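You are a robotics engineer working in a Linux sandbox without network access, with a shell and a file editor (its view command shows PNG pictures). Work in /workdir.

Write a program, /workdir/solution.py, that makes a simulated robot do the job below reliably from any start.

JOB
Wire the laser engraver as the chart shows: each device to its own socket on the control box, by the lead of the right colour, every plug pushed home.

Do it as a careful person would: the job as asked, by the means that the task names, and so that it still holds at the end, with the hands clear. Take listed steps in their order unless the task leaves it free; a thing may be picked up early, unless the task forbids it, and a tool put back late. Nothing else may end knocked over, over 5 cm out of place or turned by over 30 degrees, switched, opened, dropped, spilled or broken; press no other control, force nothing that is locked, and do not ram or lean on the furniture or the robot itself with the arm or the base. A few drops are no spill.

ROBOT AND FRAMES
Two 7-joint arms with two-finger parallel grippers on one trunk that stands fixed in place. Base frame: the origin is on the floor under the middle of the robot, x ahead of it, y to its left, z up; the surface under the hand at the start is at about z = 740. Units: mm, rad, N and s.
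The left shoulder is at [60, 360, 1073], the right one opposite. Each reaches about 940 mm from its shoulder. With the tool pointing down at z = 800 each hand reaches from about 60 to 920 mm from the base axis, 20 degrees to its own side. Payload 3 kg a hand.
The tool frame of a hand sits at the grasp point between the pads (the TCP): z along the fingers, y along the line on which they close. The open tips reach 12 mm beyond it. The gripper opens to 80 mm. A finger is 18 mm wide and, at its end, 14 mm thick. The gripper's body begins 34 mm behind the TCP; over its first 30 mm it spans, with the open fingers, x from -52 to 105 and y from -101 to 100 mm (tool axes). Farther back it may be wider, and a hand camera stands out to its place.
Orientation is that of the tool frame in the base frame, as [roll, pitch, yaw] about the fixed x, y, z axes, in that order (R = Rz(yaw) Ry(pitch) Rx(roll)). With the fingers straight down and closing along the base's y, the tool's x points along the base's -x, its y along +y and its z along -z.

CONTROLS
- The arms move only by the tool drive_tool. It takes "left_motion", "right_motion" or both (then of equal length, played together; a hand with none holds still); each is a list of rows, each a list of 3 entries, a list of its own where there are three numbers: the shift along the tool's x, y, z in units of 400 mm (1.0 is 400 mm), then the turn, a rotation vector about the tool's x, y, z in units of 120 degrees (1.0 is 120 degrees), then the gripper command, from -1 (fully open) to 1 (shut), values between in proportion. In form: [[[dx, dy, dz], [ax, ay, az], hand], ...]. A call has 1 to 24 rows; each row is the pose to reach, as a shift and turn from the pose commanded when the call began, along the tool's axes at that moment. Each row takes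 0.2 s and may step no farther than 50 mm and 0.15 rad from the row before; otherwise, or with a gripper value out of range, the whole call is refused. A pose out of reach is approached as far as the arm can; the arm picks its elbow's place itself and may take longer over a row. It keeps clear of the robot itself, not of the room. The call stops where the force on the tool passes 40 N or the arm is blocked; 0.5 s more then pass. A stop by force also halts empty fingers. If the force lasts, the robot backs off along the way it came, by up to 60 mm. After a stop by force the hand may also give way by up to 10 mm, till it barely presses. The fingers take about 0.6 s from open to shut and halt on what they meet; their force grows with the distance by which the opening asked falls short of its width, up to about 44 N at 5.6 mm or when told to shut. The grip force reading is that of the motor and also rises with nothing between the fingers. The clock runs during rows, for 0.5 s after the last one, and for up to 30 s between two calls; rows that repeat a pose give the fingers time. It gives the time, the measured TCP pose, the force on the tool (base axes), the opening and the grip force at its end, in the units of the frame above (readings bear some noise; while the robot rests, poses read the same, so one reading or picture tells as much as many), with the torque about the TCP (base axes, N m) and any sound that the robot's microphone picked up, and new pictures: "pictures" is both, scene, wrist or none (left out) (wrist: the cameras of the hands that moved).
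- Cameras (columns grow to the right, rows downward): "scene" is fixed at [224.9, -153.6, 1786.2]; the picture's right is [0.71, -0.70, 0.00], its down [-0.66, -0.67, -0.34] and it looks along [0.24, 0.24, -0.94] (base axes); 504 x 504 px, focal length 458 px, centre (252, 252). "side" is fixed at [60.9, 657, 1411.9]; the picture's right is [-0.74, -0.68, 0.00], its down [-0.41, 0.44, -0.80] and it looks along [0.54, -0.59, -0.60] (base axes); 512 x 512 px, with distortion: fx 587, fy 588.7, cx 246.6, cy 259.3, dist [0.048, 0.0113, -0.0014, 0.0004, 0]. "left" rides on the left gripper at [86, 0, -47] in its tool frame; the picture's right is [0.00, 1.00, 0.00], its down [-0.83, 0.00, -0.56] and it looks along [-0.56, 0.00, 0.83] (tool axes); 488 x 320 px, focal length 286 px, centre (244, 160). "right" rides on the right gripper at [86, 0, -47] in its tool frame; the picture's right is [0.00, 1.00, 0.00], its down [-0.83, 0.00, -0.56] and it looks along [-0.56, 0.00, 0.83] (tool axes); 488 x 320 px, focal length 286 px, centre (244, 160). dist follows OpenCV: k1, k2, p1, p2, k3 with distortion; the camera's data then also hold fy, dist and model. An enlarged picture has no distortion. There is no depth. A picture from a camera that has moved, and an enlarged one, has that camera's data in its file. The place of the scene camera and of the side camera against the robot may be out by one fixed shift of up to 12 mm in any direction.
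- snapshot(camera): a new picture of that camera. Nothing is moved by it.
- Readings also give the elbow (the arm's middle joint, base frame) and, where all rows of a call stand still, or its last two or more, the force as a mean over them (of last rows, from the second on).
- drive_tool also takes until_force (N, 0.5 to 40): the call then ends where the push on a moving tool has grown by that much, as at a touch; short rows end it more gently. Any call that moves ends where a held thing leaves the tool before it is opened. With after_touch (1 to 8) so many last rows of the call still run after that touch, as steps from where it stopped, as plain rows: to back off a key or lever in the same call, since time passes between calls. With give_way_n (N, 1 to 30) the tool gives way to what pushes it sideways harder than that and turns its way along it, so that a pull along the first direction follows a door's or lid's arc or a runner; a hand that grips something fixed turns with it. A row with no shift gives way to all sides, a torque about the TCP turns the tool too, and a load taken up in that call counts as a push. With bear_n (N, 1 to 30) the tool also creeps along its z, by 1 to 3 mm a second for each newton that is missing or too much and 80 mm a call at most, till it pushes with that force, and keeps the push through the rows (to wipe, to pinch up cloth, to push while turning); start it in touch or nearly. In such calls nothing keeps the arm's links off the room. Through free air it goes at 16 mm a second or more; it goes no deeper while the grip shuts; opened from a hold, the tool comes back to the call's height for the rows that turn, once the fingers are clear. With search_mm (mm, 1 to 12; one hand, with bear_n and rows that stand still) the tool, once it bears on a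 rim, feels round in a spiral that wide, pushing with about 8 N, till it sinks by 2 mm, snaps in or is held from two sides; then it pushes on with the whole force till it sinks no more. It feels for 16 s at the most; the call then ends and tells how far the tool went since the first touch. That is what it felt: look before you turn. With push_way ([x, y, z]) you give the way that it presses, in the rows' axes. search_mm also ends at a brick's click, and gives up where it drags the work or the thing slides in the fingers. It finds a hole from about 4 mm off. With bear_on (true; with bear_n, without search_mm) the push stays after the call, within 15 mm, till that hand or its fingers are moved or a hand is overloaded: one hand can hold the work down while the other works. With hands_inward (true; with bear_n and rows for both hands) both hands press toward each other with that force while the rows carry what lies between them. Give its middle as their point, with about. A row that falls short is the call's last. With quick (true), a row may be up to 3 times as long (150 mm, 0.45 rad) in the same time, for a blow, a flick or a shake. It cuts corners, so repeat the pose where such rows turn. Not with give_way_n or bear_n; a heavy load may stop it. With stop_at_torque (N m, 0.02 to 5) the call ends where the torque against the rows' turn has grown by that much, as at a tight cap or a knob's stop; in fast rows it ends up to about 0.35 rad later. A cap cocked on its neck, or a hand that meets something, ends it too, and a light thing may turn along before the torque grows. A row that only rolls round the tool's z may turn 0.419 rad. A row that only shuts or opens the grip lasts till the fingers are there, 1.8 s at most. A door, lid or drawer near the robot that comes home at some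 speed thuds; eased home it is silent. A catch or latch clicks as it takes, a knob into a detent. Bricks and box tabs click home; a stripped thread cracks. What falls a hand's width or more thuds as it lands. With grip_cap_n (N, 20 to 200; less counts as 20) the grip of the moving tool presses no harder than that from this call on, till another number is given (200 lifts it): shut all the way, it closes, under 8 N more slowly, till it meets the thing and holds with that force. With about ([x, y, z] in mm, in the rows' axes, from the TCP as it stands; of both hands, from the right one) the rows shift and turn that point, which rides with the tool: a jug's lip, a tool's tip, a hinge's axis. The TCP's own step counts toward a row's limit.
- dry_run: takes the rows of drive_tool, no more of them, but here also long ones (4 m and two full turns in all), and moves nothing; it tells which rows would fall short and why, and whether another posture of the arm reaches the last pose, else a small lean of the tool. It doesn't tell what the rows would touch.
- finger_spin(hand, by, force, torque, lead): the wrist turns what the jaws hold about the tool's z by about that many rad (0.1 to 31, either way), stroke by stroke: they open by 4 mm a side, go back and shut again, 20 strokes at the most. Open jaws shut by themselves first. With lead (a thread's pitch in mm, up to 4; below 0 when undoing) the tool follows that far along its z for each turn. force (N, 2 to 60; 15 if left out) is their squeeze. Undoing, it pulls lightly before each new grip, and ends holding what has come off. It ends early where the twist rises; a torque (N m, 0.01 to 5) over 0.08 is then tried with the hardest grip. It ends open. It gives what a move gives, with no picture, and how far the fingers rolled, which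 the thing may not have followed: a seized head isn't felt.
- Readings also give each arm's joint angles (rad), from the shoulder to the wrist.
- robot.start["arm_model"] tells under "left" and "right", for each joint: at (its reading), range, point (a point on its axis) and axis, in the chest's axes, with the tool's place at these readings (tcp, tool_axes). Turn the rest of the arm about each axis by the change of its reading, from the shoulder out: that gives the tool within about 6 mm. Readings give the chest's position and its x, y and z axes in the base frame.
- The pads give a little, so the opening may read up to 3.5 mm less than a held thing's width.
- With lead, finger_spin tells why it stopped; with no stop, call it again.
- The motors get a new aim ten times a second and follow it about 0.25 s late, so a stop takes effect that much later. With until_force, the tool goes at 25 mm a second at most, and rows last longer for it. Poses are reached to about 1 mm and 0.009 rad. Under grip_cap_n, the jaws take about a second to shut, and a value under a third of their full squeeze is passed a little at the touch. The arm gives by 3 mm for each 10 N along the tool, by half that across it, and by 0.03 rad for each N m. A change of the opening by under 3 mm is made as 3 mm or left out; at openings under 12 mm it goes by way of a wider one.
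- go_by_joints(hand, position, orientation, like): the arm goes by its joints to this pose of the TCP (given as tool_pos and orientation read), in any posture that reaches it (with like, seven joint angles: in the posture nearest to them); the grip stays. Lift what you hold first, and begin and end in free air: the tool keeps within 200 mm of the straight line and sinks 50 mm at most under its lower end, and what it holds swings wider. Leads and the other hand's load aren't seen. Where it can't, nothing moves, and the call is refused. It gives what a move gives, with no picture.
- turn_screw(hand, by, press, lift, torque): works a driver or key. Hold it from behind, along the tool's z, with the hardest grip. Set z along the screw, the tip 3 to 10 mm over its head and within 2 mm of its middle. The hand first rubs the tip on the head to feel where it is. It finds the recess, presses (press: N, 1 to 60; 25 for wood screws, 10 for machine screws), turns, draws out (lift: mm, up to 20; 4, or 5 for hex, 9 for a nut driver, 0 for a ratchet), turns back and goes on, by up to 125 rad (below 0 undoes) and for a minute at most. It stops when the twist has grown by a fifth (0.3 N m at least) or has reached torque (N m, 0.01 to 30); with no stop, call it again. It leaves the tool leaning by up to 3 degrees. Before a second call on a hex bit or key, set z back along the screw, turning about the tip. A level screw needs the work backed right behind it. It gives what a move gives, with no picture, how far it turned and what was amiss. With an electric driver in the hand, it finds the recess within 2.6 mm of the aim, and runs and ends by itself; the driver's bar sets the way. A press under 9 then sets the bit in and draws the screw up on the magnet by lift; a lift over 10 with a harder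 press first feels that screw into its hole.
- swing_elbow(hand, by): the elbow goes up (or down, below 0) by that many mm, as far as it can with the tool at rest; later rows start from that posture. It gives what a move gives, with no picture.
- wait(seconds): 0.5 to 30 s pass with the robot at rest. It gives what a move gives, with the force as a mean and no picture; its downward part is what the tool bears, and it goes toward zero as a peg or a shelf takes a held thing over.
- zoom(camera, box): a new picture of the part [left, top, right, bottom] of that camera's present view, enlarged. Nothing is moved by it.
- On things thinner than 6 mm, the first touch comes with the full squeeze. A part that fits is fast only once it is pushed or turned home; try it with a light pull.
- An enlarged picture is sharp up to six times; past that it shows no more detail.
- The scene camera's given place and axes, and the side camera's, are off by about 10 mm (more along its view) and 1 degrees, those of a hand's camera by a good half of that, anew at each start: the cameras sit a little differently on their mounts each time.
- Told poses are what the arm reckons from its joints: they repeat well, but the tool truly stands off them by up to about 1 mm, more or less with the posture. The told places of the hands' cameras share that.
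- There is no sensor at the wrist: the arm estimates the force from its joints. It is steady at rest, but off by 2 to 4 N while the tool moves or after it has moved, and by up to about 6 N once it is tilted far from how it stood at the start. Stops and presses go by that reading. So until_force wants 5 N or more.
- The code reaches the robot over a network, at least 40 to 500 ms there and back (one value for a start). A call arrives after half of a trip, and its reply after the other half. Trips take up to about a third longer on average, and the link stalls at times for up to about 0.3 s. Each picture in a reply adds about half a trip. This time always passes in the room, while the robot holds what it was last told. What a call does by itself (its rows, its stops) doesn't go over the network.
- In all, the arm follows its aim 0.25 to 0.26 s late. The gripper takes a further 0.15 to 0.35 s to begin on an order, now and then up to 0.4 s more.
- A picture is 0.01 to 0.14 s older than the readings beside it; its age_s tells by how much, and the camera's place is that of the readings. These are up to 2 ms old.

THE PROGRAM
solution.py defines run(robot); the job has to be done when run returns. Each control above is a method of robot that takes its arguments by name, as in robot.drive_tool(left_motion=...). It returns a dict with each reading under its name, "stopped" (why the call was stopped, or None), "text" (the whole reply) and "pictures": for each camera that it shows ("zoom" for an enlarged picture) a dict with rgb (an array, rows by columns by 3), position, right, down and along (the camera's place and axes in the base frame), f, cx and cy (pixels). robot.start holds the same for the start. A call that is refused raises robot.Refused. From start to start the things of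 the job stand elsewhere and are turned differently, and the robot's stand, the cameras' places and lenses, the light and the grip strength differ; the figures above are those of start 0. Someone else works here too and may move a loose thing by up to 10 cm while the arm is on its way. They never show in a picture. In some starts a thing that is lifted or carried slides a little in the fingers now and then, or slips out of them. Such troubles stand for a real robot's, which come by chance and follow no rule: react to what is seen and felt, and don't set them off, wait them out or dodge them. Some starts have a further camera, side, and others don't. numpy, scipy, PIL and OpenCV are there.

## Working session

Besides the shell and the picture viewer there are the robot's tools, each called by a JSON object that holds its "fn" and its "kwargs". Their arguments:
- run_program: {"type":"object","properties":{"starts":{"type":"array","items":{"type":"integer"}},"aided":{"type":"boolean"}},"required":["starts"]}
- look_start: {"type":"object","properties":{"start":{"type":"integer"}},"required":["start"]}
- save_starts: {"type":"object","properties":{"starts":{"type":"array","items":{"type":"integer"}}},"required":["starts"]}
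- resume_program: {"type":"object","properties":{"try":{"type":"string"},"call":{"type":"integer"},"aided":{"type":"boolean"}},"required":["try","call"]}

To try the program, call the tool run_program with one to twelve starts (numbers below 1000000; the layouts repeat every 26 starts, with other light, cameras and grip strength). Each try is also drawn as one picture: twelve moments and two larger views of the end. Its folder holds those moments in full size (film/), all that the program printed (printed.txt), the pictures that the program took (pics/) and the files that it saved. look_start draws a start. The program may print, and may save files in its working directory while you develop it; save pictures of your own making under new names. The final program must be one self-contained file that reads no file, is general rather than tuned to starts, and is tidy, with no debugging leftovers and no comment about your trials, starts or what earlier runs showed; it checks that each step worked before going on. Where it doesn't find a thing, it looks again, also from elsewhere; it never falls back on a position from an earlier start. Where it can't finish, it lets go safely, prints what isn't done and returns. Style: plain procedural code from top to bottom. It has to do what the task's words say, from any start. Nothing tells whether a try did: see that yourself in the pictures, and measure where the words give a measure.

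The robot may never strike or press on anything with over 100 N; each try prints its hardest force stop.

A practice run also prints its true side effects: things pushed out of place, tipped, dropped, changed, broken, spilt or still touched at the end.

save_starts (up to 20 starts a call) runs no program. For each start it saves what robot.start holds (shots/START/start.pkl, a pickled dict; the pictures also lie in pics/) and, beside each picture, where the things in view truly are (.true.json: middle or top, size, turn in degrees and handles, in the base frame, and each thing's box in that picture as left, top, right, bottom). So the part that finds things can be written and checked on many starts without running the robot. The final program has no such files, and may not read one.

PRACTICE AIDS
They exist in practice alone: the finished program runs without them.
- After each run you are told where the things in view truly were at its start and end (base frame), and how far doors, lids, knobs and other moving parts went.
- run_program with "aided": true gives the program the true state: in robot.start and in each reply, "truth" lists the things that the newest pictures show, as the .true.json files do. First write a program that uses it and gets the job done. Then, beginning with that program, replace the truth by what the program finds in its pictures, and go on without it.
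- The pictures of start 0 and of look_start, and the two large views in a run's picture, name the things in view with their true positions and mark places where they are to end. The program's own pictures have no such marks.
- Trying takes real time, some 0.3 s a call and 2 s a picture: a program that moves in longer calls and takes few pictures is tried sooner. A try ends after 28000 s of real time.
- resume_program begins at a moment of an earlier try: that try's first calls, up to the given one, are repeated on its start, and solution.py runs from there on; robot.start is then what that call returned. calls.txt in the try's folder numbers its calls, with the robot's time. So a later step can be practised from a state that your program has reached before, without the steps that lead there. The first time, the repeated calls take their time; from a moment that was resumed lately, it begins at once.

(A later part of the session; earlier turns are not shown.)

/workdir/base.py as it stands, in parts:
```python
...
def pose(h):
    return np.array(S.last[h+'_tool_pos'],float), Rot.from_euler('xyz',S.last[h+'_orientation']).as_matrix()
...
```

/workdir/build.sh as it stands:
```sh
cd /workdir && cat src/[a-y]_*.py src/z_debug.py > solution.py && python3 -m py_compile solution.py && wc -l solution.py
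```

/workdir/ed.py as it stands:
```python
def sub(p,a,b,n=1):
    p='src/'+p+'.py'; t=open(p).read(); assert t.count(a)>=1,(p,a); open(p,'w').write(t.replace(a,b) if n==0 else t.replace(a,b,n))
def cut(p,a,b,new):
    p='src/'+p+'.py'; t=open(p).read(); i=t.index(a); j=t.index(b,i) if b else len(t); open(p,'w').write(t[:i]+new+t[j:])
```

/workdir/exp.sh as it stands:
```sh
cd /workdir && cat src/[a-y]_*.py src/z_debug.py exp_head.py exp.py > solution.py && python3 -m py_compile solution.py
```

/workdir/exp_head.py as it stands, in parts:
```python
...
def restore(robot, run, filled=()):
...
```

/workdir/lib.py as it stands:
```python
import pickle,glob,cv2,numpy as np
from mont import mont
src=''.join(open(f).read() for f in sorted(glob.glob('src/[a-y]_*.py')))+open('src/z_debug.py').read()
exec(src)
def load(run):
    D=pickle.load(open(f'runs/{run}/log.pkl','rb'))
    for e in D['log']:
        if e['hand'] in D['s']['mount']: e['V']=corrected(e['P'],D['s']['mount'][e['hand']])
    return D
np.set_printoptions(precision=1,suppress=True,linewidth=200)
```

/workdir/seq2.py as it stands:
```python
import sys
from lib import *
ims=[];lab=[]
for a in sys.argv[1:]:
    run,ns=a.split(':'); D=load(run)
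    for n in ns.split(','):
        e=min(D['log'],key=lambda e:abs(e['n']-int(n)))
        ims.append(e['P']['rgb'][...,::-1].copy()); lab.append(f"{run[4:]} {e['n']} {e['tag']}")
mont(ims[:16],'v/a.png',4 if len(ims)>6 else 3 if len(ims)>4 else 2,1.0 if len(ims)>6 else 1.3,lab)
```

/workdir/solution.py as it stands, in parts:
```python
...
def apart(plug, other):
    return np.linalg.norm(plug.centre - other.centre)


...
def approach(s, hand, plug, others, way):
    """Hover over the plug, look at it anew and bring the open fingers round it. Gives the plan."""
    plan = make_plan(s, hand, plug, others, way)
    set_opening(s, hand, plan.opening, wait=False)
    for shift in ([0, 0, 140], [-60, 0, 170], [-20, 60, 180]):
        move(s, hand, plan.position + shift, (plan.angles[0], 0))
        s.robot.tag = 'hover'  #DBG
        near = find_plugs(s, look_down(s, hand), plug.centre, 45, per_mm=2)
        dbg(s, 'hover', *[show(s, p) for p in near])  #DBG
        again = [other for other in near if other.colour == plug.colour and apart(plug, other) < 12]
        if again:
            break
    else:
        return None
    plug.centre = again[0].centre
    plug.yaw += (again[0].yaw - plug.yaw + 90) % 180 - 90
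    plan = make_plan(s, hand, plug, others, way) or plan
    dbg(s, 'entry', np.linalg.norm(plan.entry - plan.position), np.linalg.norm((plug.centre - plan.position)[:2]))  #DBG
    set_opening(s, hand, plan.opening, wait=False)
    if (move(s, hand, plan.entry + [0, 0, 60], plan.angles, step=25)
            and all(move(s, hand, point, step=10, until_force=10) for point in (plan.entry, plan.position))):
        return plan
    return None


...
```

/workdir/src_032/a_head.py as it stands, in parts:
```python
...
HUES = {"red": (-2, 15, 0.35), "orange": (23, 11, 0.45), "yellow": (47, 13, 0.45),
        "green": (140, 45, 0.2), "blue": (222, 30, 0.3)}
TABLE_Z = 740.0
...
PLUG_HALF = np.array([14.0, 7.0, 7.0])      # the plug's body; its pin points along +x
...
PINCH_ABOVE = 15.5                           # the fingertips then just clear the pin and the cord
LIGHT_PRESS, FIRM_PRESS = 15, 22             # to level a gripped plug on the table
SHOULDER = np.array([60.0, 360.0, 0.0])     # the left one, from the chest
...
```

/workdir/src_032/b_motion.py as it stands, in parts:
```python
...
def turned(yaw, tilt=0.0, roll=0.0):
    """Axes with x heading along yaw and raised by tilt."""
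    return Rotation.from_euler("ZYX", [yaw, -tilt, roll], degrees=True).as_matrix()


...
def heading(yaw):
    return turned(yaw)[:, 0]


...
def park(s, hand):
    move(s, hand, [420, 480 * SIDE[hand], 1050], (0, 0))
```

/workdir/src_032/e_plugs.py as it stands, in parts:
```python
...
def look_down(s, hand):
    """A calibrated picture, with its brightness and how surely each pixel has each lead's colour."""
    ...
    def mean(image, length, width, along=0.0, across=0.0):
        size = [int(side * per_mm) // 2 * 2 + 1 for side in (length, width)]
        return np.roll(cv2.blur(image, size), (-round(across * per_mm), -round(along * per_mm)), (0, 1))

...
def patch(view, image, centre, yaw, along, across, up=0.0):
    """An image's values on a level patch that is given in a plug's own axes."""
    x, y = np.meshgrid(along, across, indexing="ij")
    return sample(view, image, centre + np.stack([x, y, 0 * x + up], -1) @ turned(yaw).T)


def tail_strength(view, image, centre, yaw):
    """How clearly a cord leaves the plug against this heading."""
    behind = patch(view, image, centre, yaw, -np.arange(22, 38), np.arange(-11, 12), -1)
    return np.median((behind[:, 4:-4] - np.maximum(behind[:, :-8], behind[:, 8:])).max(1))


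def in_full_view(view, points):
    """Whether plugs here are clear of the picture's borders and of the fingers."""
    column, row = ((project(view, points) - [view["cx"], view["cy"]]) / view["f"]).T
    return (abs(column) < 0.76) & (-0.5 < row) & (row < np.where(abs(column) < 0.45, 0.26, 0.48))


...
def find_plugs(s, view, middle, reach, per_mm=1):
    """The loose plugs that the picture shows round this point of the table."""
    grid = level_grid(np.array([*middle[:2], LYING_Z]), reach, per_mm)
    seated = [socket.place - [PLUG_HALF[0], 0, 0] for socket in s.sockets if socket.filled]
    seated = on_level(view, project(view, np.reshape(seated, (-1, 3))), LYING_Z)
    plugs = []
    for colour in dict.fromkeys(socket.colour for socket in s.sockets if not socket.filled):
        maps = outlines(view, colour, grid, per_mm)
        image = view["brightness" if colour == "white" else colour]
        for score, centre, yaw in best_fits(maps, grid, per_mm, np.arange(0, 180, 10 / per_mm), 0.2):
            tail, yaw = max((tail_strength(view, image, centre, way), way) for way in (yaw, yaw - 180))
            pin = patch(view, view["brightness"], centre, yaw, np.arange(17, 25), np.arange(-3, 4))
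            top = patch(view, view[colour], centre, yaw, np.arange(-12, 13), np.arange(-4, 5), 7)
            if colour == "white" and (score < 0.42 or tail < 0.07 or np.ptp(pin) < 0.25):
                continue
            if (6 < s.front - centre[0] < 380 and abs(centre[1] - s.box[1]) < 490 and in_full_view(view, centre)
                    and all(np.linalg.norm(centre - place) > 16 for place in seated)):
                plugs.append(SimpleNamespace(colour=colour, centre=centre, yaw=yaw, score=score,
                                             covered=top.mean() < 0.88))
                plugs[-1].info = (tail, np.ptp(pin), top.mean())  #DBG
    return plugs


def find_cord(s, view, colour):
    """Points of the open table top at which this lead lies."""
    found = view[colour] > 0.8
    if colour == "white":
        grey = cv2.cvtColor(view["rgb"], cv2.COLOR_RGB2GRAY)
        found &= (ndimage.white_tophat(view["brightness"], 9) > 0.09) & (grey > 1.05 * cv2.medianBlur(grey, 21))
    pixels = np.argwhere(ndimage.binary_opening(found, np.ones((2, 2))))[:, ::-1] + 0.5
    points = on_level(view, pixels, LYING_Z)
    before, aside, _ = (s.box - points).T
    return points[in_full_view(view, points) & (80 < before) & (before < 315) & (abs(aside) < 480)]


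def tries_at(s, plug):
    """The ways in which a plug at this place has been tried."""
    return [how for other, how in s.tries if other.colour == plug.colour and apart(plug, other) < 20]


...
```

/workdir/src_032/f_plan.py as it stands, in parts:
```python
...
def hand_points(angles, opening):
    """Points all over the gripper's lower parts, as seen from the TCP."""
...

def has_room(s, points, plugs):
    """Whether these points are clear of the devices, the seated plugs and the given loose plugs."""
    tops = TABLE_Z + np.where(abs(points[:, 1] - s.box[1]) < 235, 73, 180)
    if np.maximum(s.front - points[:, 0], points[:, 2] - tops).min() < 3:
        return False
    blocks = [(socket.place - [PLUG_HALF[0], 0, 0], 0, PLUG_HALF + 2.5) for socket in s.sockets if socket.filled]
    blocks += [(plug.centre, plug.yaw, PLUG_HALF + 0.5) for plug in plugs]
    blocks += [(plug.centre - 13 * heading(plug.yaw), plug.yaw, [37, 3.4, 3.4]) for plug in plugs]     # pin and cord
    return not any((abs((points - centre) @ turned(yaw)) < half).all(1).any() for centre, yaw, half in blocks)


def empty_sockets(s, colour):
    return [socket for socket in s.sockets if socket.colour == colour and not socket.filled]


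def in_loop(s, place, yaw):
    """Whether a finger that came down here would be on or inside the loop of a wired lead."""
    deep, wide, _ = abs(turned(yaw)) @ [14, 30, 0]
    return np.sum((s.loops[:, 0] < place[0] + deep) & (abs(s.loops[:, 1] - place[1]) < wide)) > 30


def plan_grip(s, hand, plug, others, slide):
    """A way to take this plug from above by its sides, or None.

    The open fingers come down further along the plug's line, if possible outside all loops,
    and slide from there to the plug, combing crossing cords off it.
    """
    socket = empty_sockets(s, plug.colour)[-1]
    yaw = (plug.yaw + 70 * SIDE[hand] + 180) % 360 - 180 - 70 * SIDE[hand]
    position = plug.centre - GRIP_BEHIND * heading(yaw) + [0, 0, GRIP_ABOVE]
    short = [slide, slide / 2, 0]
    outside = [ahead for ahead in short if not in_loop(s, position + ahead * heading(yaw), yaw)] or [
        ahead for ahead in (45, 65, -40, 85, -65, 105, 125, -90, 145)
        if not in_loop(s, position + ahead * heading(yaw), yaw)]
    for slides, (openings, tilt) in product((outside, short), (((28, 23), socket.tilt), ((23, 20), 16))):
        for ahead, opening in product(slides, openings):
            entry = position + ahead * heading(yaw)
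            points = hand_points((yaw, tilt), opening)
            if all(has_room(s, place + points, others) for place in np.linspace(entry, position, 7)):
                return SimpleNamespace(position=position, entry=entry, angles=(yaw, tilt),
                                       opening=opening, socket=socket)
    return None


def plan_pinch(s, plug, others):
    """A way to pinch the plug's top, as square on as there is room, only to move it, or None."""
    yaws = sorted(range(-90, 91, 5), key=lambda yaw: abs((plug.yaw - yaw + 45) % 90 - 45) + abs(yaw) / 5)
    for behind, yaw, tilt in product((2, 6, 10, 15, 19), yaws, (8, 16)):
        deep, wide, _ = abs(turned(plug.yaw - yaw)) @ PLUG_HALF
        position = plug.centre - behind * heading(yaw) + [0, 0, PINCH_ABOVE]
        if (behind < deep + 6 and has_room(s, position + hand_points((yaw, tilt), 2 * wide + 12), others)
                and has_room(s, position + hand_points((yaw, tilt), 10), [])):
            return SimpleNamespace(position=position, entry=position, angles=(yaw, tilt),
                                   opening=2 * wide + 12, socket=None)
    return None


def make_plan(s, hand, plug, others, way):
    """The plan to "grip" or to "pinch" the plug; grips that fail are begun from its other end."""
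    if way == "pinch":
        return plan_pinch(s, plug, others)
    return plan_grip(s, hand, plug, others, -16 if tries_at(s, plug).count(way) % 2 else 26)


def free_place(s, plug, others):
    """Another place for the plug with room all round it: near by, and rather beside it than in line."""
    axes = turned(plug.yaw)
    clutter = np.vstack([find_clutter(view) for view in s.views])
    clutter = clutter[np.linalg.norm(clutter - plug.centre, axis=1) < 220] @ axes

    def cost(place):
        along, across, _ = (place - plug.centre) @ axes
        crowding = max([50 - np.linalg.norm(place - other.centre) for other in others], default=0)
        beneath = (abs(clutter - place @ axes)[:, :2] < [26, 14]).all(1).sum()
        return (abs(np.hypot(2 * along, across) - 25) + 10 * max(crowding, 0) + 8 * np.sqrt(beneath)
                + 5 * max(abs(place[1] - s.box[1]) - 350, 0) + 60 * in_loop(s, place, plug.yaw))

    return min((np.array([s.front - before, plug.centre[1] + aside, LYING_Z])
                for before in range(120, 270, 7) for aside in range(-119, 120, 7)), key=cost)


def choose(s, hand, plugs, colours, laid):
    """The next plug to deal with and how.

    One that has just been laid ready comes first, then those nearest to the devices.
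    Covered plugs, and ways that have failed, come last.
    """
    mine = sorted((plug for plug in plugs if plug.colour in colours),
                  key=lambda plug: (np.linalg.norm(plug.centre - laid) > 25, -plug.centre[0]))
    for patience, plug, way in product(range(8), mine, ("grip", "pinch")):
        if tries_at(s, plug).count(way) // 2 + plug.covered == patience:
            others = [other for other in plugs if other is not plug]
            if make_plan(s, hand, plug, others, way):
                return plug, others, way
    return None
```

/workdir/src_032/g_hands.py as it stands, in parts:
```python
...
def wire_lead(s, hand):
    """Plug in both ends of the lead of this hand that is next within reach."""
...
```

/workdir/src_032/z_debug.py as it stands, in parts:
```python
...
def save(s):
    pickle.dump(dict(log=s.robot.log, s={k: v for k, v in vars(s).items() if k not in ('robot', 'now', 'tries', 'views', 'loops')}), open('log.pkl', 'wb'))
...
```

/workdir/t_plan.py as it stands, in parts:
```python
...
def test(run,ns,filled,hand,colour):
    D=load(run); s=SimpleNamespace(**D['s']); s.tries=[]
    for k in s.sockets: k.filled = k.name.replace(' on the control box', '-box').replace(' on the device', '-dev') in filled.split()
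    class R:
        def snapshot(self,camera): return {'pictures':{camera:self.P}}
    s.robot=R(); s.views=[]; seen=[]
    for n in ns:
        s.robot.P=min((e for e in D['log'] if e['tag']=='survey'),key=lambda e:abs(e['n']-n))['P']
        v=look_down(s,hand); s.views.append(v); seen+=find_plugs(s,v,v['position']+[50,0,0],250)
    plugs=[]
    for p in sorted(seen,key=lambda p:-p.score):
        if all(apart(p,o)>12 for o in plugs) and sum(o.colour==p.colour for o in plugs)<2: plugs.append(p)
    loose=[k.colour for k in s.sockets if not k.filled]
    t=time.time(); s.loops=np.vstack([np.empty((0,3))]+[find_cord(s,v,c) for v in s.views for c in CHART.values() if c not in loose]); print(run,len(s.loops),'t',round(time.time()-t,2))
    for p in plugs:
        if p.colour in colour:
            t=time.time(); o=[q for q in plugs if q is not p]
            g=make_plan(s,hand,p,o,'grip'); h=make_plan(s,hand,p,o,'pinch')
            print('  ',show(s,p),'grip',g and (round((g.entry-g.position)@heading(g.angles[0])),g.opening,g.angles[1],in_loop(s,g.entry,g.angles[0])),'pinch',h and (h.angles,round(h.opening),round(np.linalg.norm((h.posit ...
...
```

```bash
cd /workdir && cat > t_loop.py <<'E'
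import sys
from lib import *
class R:
    def snapshot(self,camera): return {'pictures':{camera:self.P}}
def loops(run,n,count,hand,colours,mark=None):
    D=load(run); s=SimpleNamespace(**D['s']); s.robot=R()
    es=[e for e in D['log'] if e['tag']=='survey' and e['n']<=n][-count:]
    im=np.full((800,2000,3),60,np.uint8); C=dict(blue=(255,80,0),green=(0,200,0),red=(0,0,255),orange=(0,140,255),yellow=(0,255,255),white=(255,255,255))
    for e in es:
        s.robot.P=e['P']; v=look_down(s,hand)
        for c in colours.split():
            for p in find_cord(s,v,c): im[int(2*(s.front-p[0])),int(1000-2*(p[1]-s.box[1]))]=C[c]
    if mark: cv2.circle(im,(int(1000-2*mark[1]),int(2*mark[0])),8,(255,0,255),2)
    return im[100:700,300:1700]
if __name__=='__main__':
    a=loops('032_start37',504,9,'right','blue green red orange white',(178,-3))
    D=load('032_start37'); e=[e for e in D['log'] if e['tag']=='survey' and e['n']<=504][-9:]
    b=np.hstack([x['P']['rgb'][...,::-1] for x in (e[0],e[1],e[4])])[:,:1400]
    cv2.imwrite('v/a.png',np.vstack([a,b]))
E
python3 t_loop.py
```

```text
(no output)
```

View /workdir/v/a.png

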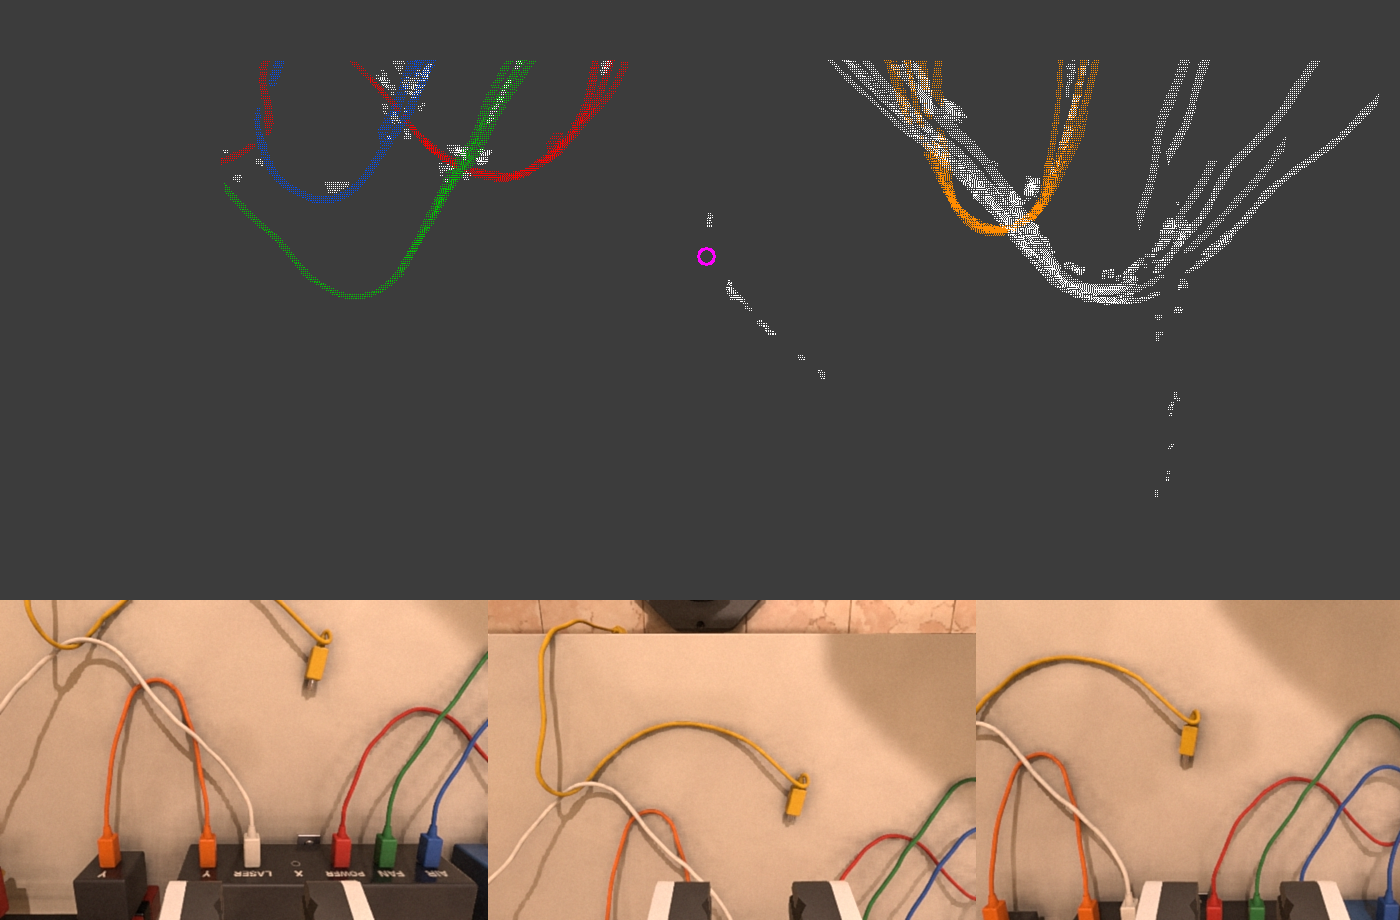

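```bash
cd /workdir && python3 - <<'E'
from ed import *
# direction: boot cue
cut('e_plugs','def tail_strength','def in_full_view','''def tail_strength(view, colour, centre, yaw):
    """How clearly a cord leaves the plug against this heading."""
    image = view["brightness" if colour == "white" else colour]
    behind = patch(view, image, centre, yaw, -np.arange(22, 38), np.arange(-11, 12), -1)
    cord = np.median((behind[:, 4:-4] - np.maximum(behind[:, :-8], behind[:, 8:])).max(1))
    if colour == "white":
        return cord
    return cord + 2 * patch(view, image, centre, yaw, -np.arange(18, 24), np.arange(-1, 2)).mean()


''')
sub('e_plugs','''        image = view["brightness" if colour == "white" else colour]
        for score''','''        for score''')
sub('e_plugs','tail_strength(view, image, centre, way)','tail_strength(view, colour, centre, way)')
sub('e_plugs','''        found &= (ndimage.white_tophat(view["brightness"], 9) > 0.09) & (grey > 1.05 * cv2.medianBlur(grey, 21))
''','''        found &= (ndimage.white_tophat(view["brightness"], 9) > 0.09) & (grey > 1.05 * cv2.medianBlur(grey, 21))
        found &= ndimage.maximum_filter(sum(view[other] for other in HUES), 13) < 0.8
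''')
sub('f_plan','''    return np.sum((s.loops[:, 0] < place[0] + deep) & (abs(s.loops[:, 1] - place[1]) < wide)) > 30
''','''    before = (s.loops[:, 0] < place[0] + deep) & (abs(s.loops[:, 1] - place[1]) < wide)
    return before.sum() > 22 + 4 * len(s.views)
''')
cut('f_plan','def has_room','def empty_sockets','''def has_room(s, points, plugs):
    """Whether these points are clear of the devices, the seated plugs and the given loose plugs."""
    tops = TABLE_Z + np.where(abs(points[:, 1] - s.box[1]) < 235, 73, 180)
    if np.maximum(s.front - points[:, 0], points[:, 2] - tops).min() < 3:
        return False
    blocks = []
    for socket in s.sockets:
        if socket.filled:       # the plug and its stiff boot
            blocks += [(socket.place - [PLUG_HALF[0], 0, 0], 0, PLUG_HALF + 2.5),
                       (socket.place - [42, 0, 0], 0, [14, 5.5, 5.5])]
    for plug in plugs:          # the plug, its pin and its cord
        blocks += [(plug.centre, plug.yaw, PLUG_HALF + 0.5),
                   (plug.centre - 13 * heading(plug.yaw), plug.yaw, [37, 3.4, 3.4])]
    return not any((abs((points - centre) @ turned(yaw)) < half).all(1).any() for centre, yaw, half in blocks)


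def can_descend(s, position, angles, opening, plugs):
    """Whether the open hand can come straight down to this pose."""
    points = position + hand_points(angles, opening)
    return all(has_room(s, points + [0, 0, height], plugs) for height in (0, 12, 24, 36))


''')
sub('f_plan','''            if all(has_room(s, place + points, others) for place in np.linspace(entry, position, 7)):
''','''            if (all(has_room(s, place + points, others) for place in np.linspace(entry, position, 7))
                    and can_descend(s, entry, (yaw, tilt), opening, [])):
''')
sub('f_plan','''has_room(s, position + hand_points((yaw, tilt), 2 * wide + 12), others)''','''can_descend(s, position, (yaw, tilt), 2 * wide + 12, others)''')
cut('f_plan','def make_plan','def free_place','''def plan_drag(s, plug, others, nearest):
    """A way to pinch the cord behind the plug, only to move it, or None."""
    yaw = (plug.yaw + 90) % 180 - 90
    for behind, opening, tilt in product(range(nearest, 100, 15), (24, 17), (0, 10)):
        position = plug.centre - behind * heading(plug.yaw) + [0, 0, DRAG_ABOVE]
        if can_descend(s, position, (yaw, tilt), opening, others):
            return SimpleNamespace(position=position, entry=position, angles=(yaw, tilt),
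                                   opening=opening, socket=None)
    return None


def make_plan(s, hand, plug, others, way):
    """The plan to "grip", "pinch" or "drag" the plug. Every second try is made differently."""
    again = tries_at(s, plug).count(way) % 2
    if way == "grip":
        return plan_grip(s, hand, plug, others, -16 if again else 26)
    if way == "pinch":
        return plan_pinch(s, plug, others)
    return plan_drag(s, plug, others, 65 if again else 35)


''')
sub('f_plan','("grip", "pinch"))','("grip", "pinch", "drag"))')
sub('a_head','LIGHT_PRESS, FIRM','DRAG_ABOVE = 7.5                             # the fingertips then just clear the table\nLIGHT_PRESS, FIRM')
E
sed -i 's/D\[.s.\]); s.tries=\[\]/D["s"]); s.tries=[]/' t_plan.py
python3 - <<'E'
t=open('/workdir/t_plan.py').read()
t=t.replace("h=make_plan(s,hand,p,o,'pinch')","h=make_plan(s,hand,p,o,'pinch'); d=make_plan(s,hand,p,o,'drag')").replace(",round(time.time()-t,2))\nS=",",'drag',d and (d.angles,d.opening,round(np.linalg.norm((d.position-p.centre)[:2]))),round(time.time()-t,2))\nS=")
t+='''test('032_start49',[210,212],'AIR-dev AIR-box Y-dev','right','orange')
test('032_start49',[156,158,160,162],'AIR-dev AIR-box','right','orange')
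test('032_start49',[839,841],'AIR-dev AIR-box Y-dev','right','orange')
test('032_start37',[419,421],S+' POWER-dev POWER-box LASER-dev LASER-box FAN-dev FAN-box','right','yellow')
test('032_start37',list(range(488,505,2)),S+' POWER-dev POWER-box LASER-dev LASER-box FAN-dev FAN-box','right','yellow')
test('032_start36',[188,190],'AIR-dev AIR-box','right','orange')
test('032_start29',[285,287,271,273],S+' POWER-dev POWER-box','right','white')
'''
open('/workdir/t_plan.py','w').write(t)
E
python3 t_plan.py | sed 's/np.True_/T/g;s/np.False_/F/g;s/np.float64//g'
```

```text
026_start22 2241 t 0.01
   red(156,143,-80d,0.70) grip (65, 28, 8, F) pinch ((10, 8), 40, 2) drag (((-80.0), 0), 24, 35) 0.02
   red(194,131,-80d,0.69) grip (45, 28, 8, F) pinch ((10, 8), 40, 2) drag (((-80.0), 0), 24, 35) 0.02
026_start18 2360 t 0.01
   white(167,-178,100d,0.57) grip (-40, 28, 16, F) pinch ((10, 8), 40, 2) drag (((-80.0), 0), 24, 35) 0.02
026_start23 955 t 0.01
   orange(50,-216,110d,0.57) grip None pinch ((20, 16), 40, 2) drag None 0.02
   orange(9,-205,110d,0.53) grip None pinch ((0, 16), 43, 10) drag None 0.09
026_start23 938 t 0.01
   orange(20,-189,30d,0.45) grip None pinch None drag (((30.0), 0), 24, 65) 0.27
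026_start15 4062 t 0.02
   white(173,-86,90d,0.83) grip (26, 28, 8, F) pinch ((0, 8), 40, 2) drag (((-90.0), 0), 24, 35) 0.02
   white(215,-91,90d,0.83) grip (26, 28, 8, F) pinch ((0, 8), 40, 2) drag (((-90.0), 0), 24, 35) 0.02
   yellow(147,-165,90d,0.78) grip (-40, 28, 8, F) pinch ((0, 8), 40, 2) drag (((-90.0), 0), 24, 35) 0.02
   yellow(188,-163,90d,0.70) grip (-40, 28, 8, F) pinch ((0, 8), 40, 2) drag (((-90.0), 0), 24, 35) 0.02
026_start13 5115 t 0.06
   yellow(245,-195,90d,0.61) grip (26, 28, 8, F) pinch ((0, 8), 40, 2) drag (((-90.0), 0), 24, 35) 0.02
   yellow(285,-205,100d,0.61) grip (26, 28, 8, F) pinch ((10, 8), 40, 2) drag (((-80.0), 0), 24, 35) 0.02
032_start49 754 t 0.01
   orange(23,-163,0d,0.66) grip None pinch None drag (((0.0), 0), 24, 50) 0.16
032_start49 741 t 0.01
   orange(49,-216,110d,0.62) grip None pinch ((20, 16), 40, 2) drag None 0.02
032_start49 302 t 0.0
   orange(22,-212,-40d,0.67) grip None pinch None drag (((-40.0), 10), 24, 80) 0.11
032_start37 2294 t 0.04
   yellow(257,-116,120d,0.62) grip (26, 28, 8, F) pinch ((30, 8), 40, 2) drag None 0.03
   yellow(223,-158,130d,0.53) grip (26, 28, 8, F) pinch ((-50, 8), 26, 2) drag (((-50.0), 0), 24, 35) 0.02
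032_start37 12830 t 0.18
   yellow(178,-3,-10d,0.65) grip (13, 28, 8, F) pinch ((-10, 8), 26, 2) drag (((-10.0), 0), 24, 35) 0.01
032_start36 825 t 0.0
   orange(189,-62,110d,0.71) grip None pinch ((20, 8), 40, 2) drag (((-70.0), 0), 24, 65) 0.08
   orange(155,-74,70d,0.71) grip None pinch ((-10, 16), 42, 2) drag (((70.0), 0), 24, 50) 0.04
032_start29 3764 t 0.03
   white(150,-143,90d,0.45,cov) grip (26, 28, 8, F) pinch ((0, 8), 40, 2) drag (((-90.0), 0), 24, 35) 0.01
```

```bash
cd /workdir && sed -n 200,212p runs/032_start49/calls.txt | cut -c1-120; cat > exp.py <<'E'
def run(robot):
    s = restore(robot, '032_start49', 'AIR-dev AIR-box Y-dev'.split()); hand = 'right'
    wire_lead(s, hand)
    park(s, hand); save(s)
E
sh exp.sh
```

```text
200 417.3 s drive_tool
201 422.8 s drive_tool
202 426.7 s drive_tool
203 428.2 s drive_tool
204 428.5 s snapshot
205 433.5 s drive_tool
206 435.0 s drive_tool
207 437.7 s drive_tool
208 442.7 s drive_tool
209 444.3 s drive_tool
210 444.5 s snapshot
211 447.6 s drive_tool
212 447.8 s snapshot
```

{"fn": "resume_program", "kwargs": {"try": "032_start49", "call": 208, "aided": true}}

```text
start 49: the program ran to its end; ended at 538 s after 41 calls; force stops 0; side effects: none; picture: runs/033_start49/film.png
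truly, at the start (base frame, mm): blue lead middle [581.0, 123.0, 743.0]; blue plug middle [567.0, 24.0, 747.0], turned 78.0 degrees; blue plug middle [529.0, 42.0, 747.0], turned -148.0 degrees; green lead middle [378.0, 232.0, 743.0]; green plug middle [374.0, 113.0, 747.0], turned -85.0 degrees; green plug middle [325.0, 108.0, 747.0], turned 106.0 degrees; red lead middle [450.0, 188.0, 742.0]; red plug middle [463.0, 29.0, 747.0], turned 93.0 degrees; red plug middle [420.0, 31.0, 747.0], turned -88.0 degrees; yellow lead middle [348.0, -258.0, 742.0]; yellow plug middle [372.0, -87.0, 747.0], turned -129.0 degrees; yellow plug middle [330.0, -86.0, 747.0], turned -122.0 degrees; white lead middle [437.0, -223.0, 742.0]; white plug middle [454.0, -91.0, 747.0], turned -121.0 degrees; white plug middle [412.0, -92.0, 747.0], turned -96.0 degrees; orange lead middle [611.0, -292.0, 743.0]
truly, at the end (base frame, mm): blue lead middle [508.0, 149.0, 764.0]; blue plug middle [600.0, 195.0, 780.0], turned -24.0 degrees; blue plug middle [600.0, 110.0, 781.0], turned -26.0 degrees; green lead middle [344.0, 236.0, 743.0]; green plug middle [370.0, 112.0, 747.0], turned -178.0 degrees; green plug middle [326.0, 109.0, 747.0], turned -143.0 degrees; red lead middle [440.0, 186.0, 742.0]; red plug middle [461.0, 27.0, 747.0], turned -126.0 degrees; red plug middle [420.0, 30.0, 747.0], turned -113.0 degrees; yellow lead middle [348.0, -258.0, 742.0]; yellow plug middle [372.0, -87.0, 747.0], turned -46.0 degrees; yellow plug middle [330.0, -86.0, 747.0], turned -122.0 degrees; white lead middle [418.0, -222.0, 742.0]; white plug middle [454.0, -88.0, 747.0], turned 84.0 degrees; white plug middle [402.0, -98.0, 747.0], turned -67.0 degrees; orange lead middle [508.0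, -134.0, 764.0]
```

```bash
cd /workdir && python3 brief.py 033_start49 | cut -c1-250; python3 seq2.py 033_start49:2,6,19,21
```

```text
== 033_start49
#4 orange(24,-162,0d,0.66) drag put[-97,-21]g3.4
#21 orange(96,-146,20d,0.74) grip g13.1/10.1 | Y-box snap d7.2
```

View /workdir/v/a.png

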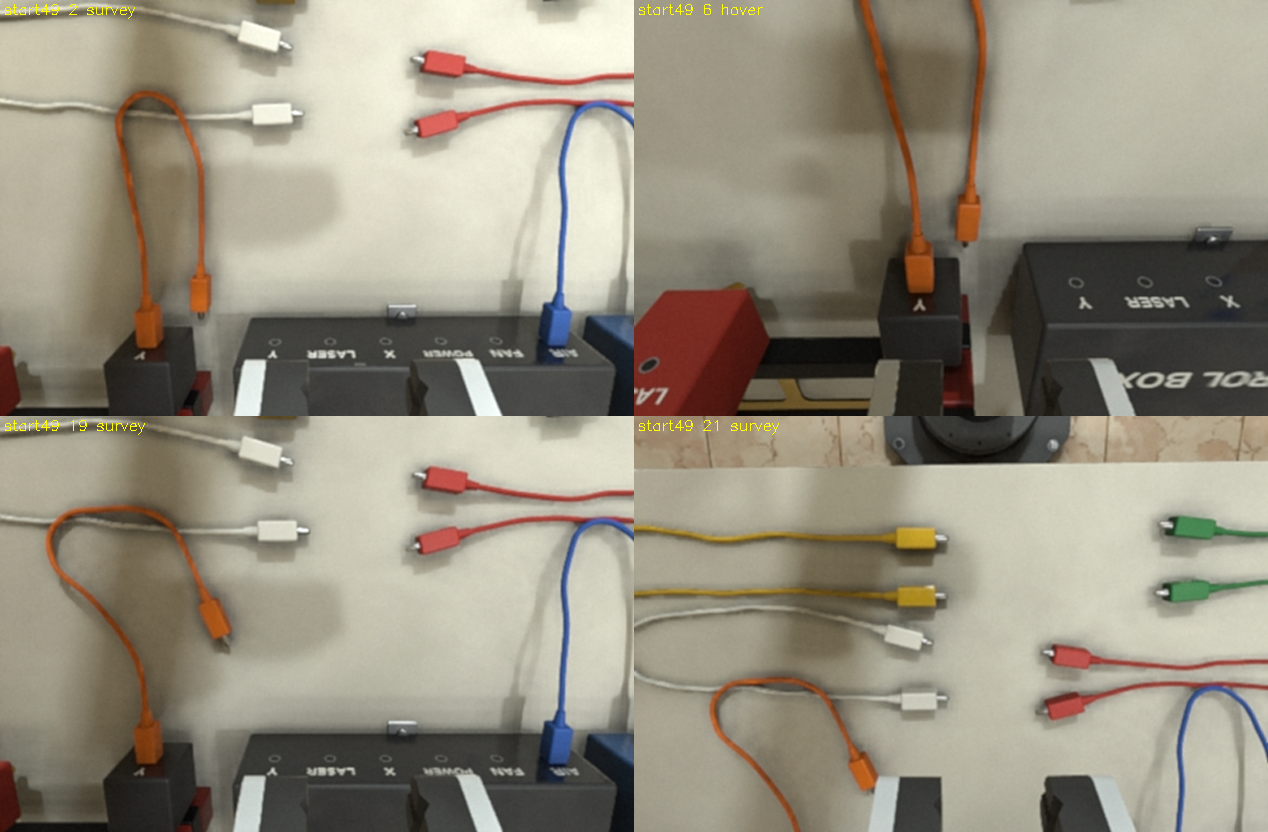

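```bash
cd /workdir && python3 - <<'E'
import pickle,numpy as np
rows=pickle.load(open('dir.pkl','rb'))
for tag in('survey','hover'):
  for white in (False,True):
    R=[r for r in rows if r[2]==tag and (r[3]=='white')==white]
    d=np.array([r[4][0]-r[4][1]+(0 if white else 2*(r[5][0]-r[5][1])) for r in R])
    print(tag,white,len(R),np.percentile(d,[0,1,2,5,50]).round(2),[(r[0][4:],r[1],round(float(x),2)) for r,x in zip(R,d) if x<(0.06 if white else 0.7)])
E
```

```text
survey False 452 [-1.94  0.    0.95  1.97  2.98] [('start22', 315, 0.0), ('start23', 241, 0.0), ('start23', 654, 0.0), ('start25', 143, 0.0), ('start36', 241, -0.02), ('start37', 421, -0.6), ('start37', 614, -1.94), ('start37', 814, -0.56), ('start43', 74, 0.0)]
survey True 95 [0.07 0.07 0.09 0.12 0.28] []
hover False 352 [-1.33  0.    0.93  2.04  2.98] [('start22', 408, 0.0), ('start23', 212, -1.17), ('start23', 241, -0.17), ('start23', 285, 0.0), ('start37', 421, -1.33), ('start37', 458, 0.0), ('start37', 614, 0.48)]
hover True 62 [0.09 0.15 0.19 0.22 0.29] []
```

```bash
cd /workdir && python3 - <<'E'
from ed import *
sub('g_hands','''        again = [other for other in near if other.colour == plug.colour and apart(plug, other) < 12]
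''','''        again = [other for other in near if other.colour == plug.colour and apart(plug, other) < 12
                 and (way == "pinch" or heading(other.yaw) @ heading(plug.yaw) > 0.5)]
''')
sub('g_hands','''    plug.centre = again[0].centre
    plug.yaw += (again[0].yaw - plug.yaw + 90) % 180 - 90
''','''    plug.centre, plug.yaw = again[0].centre, again[0].yaw
''')
E
sh build.sh && python3 -m py_compile solution.py && rm -rf src_034 && cp -r src src_034
```

```text
950 solution.py
```

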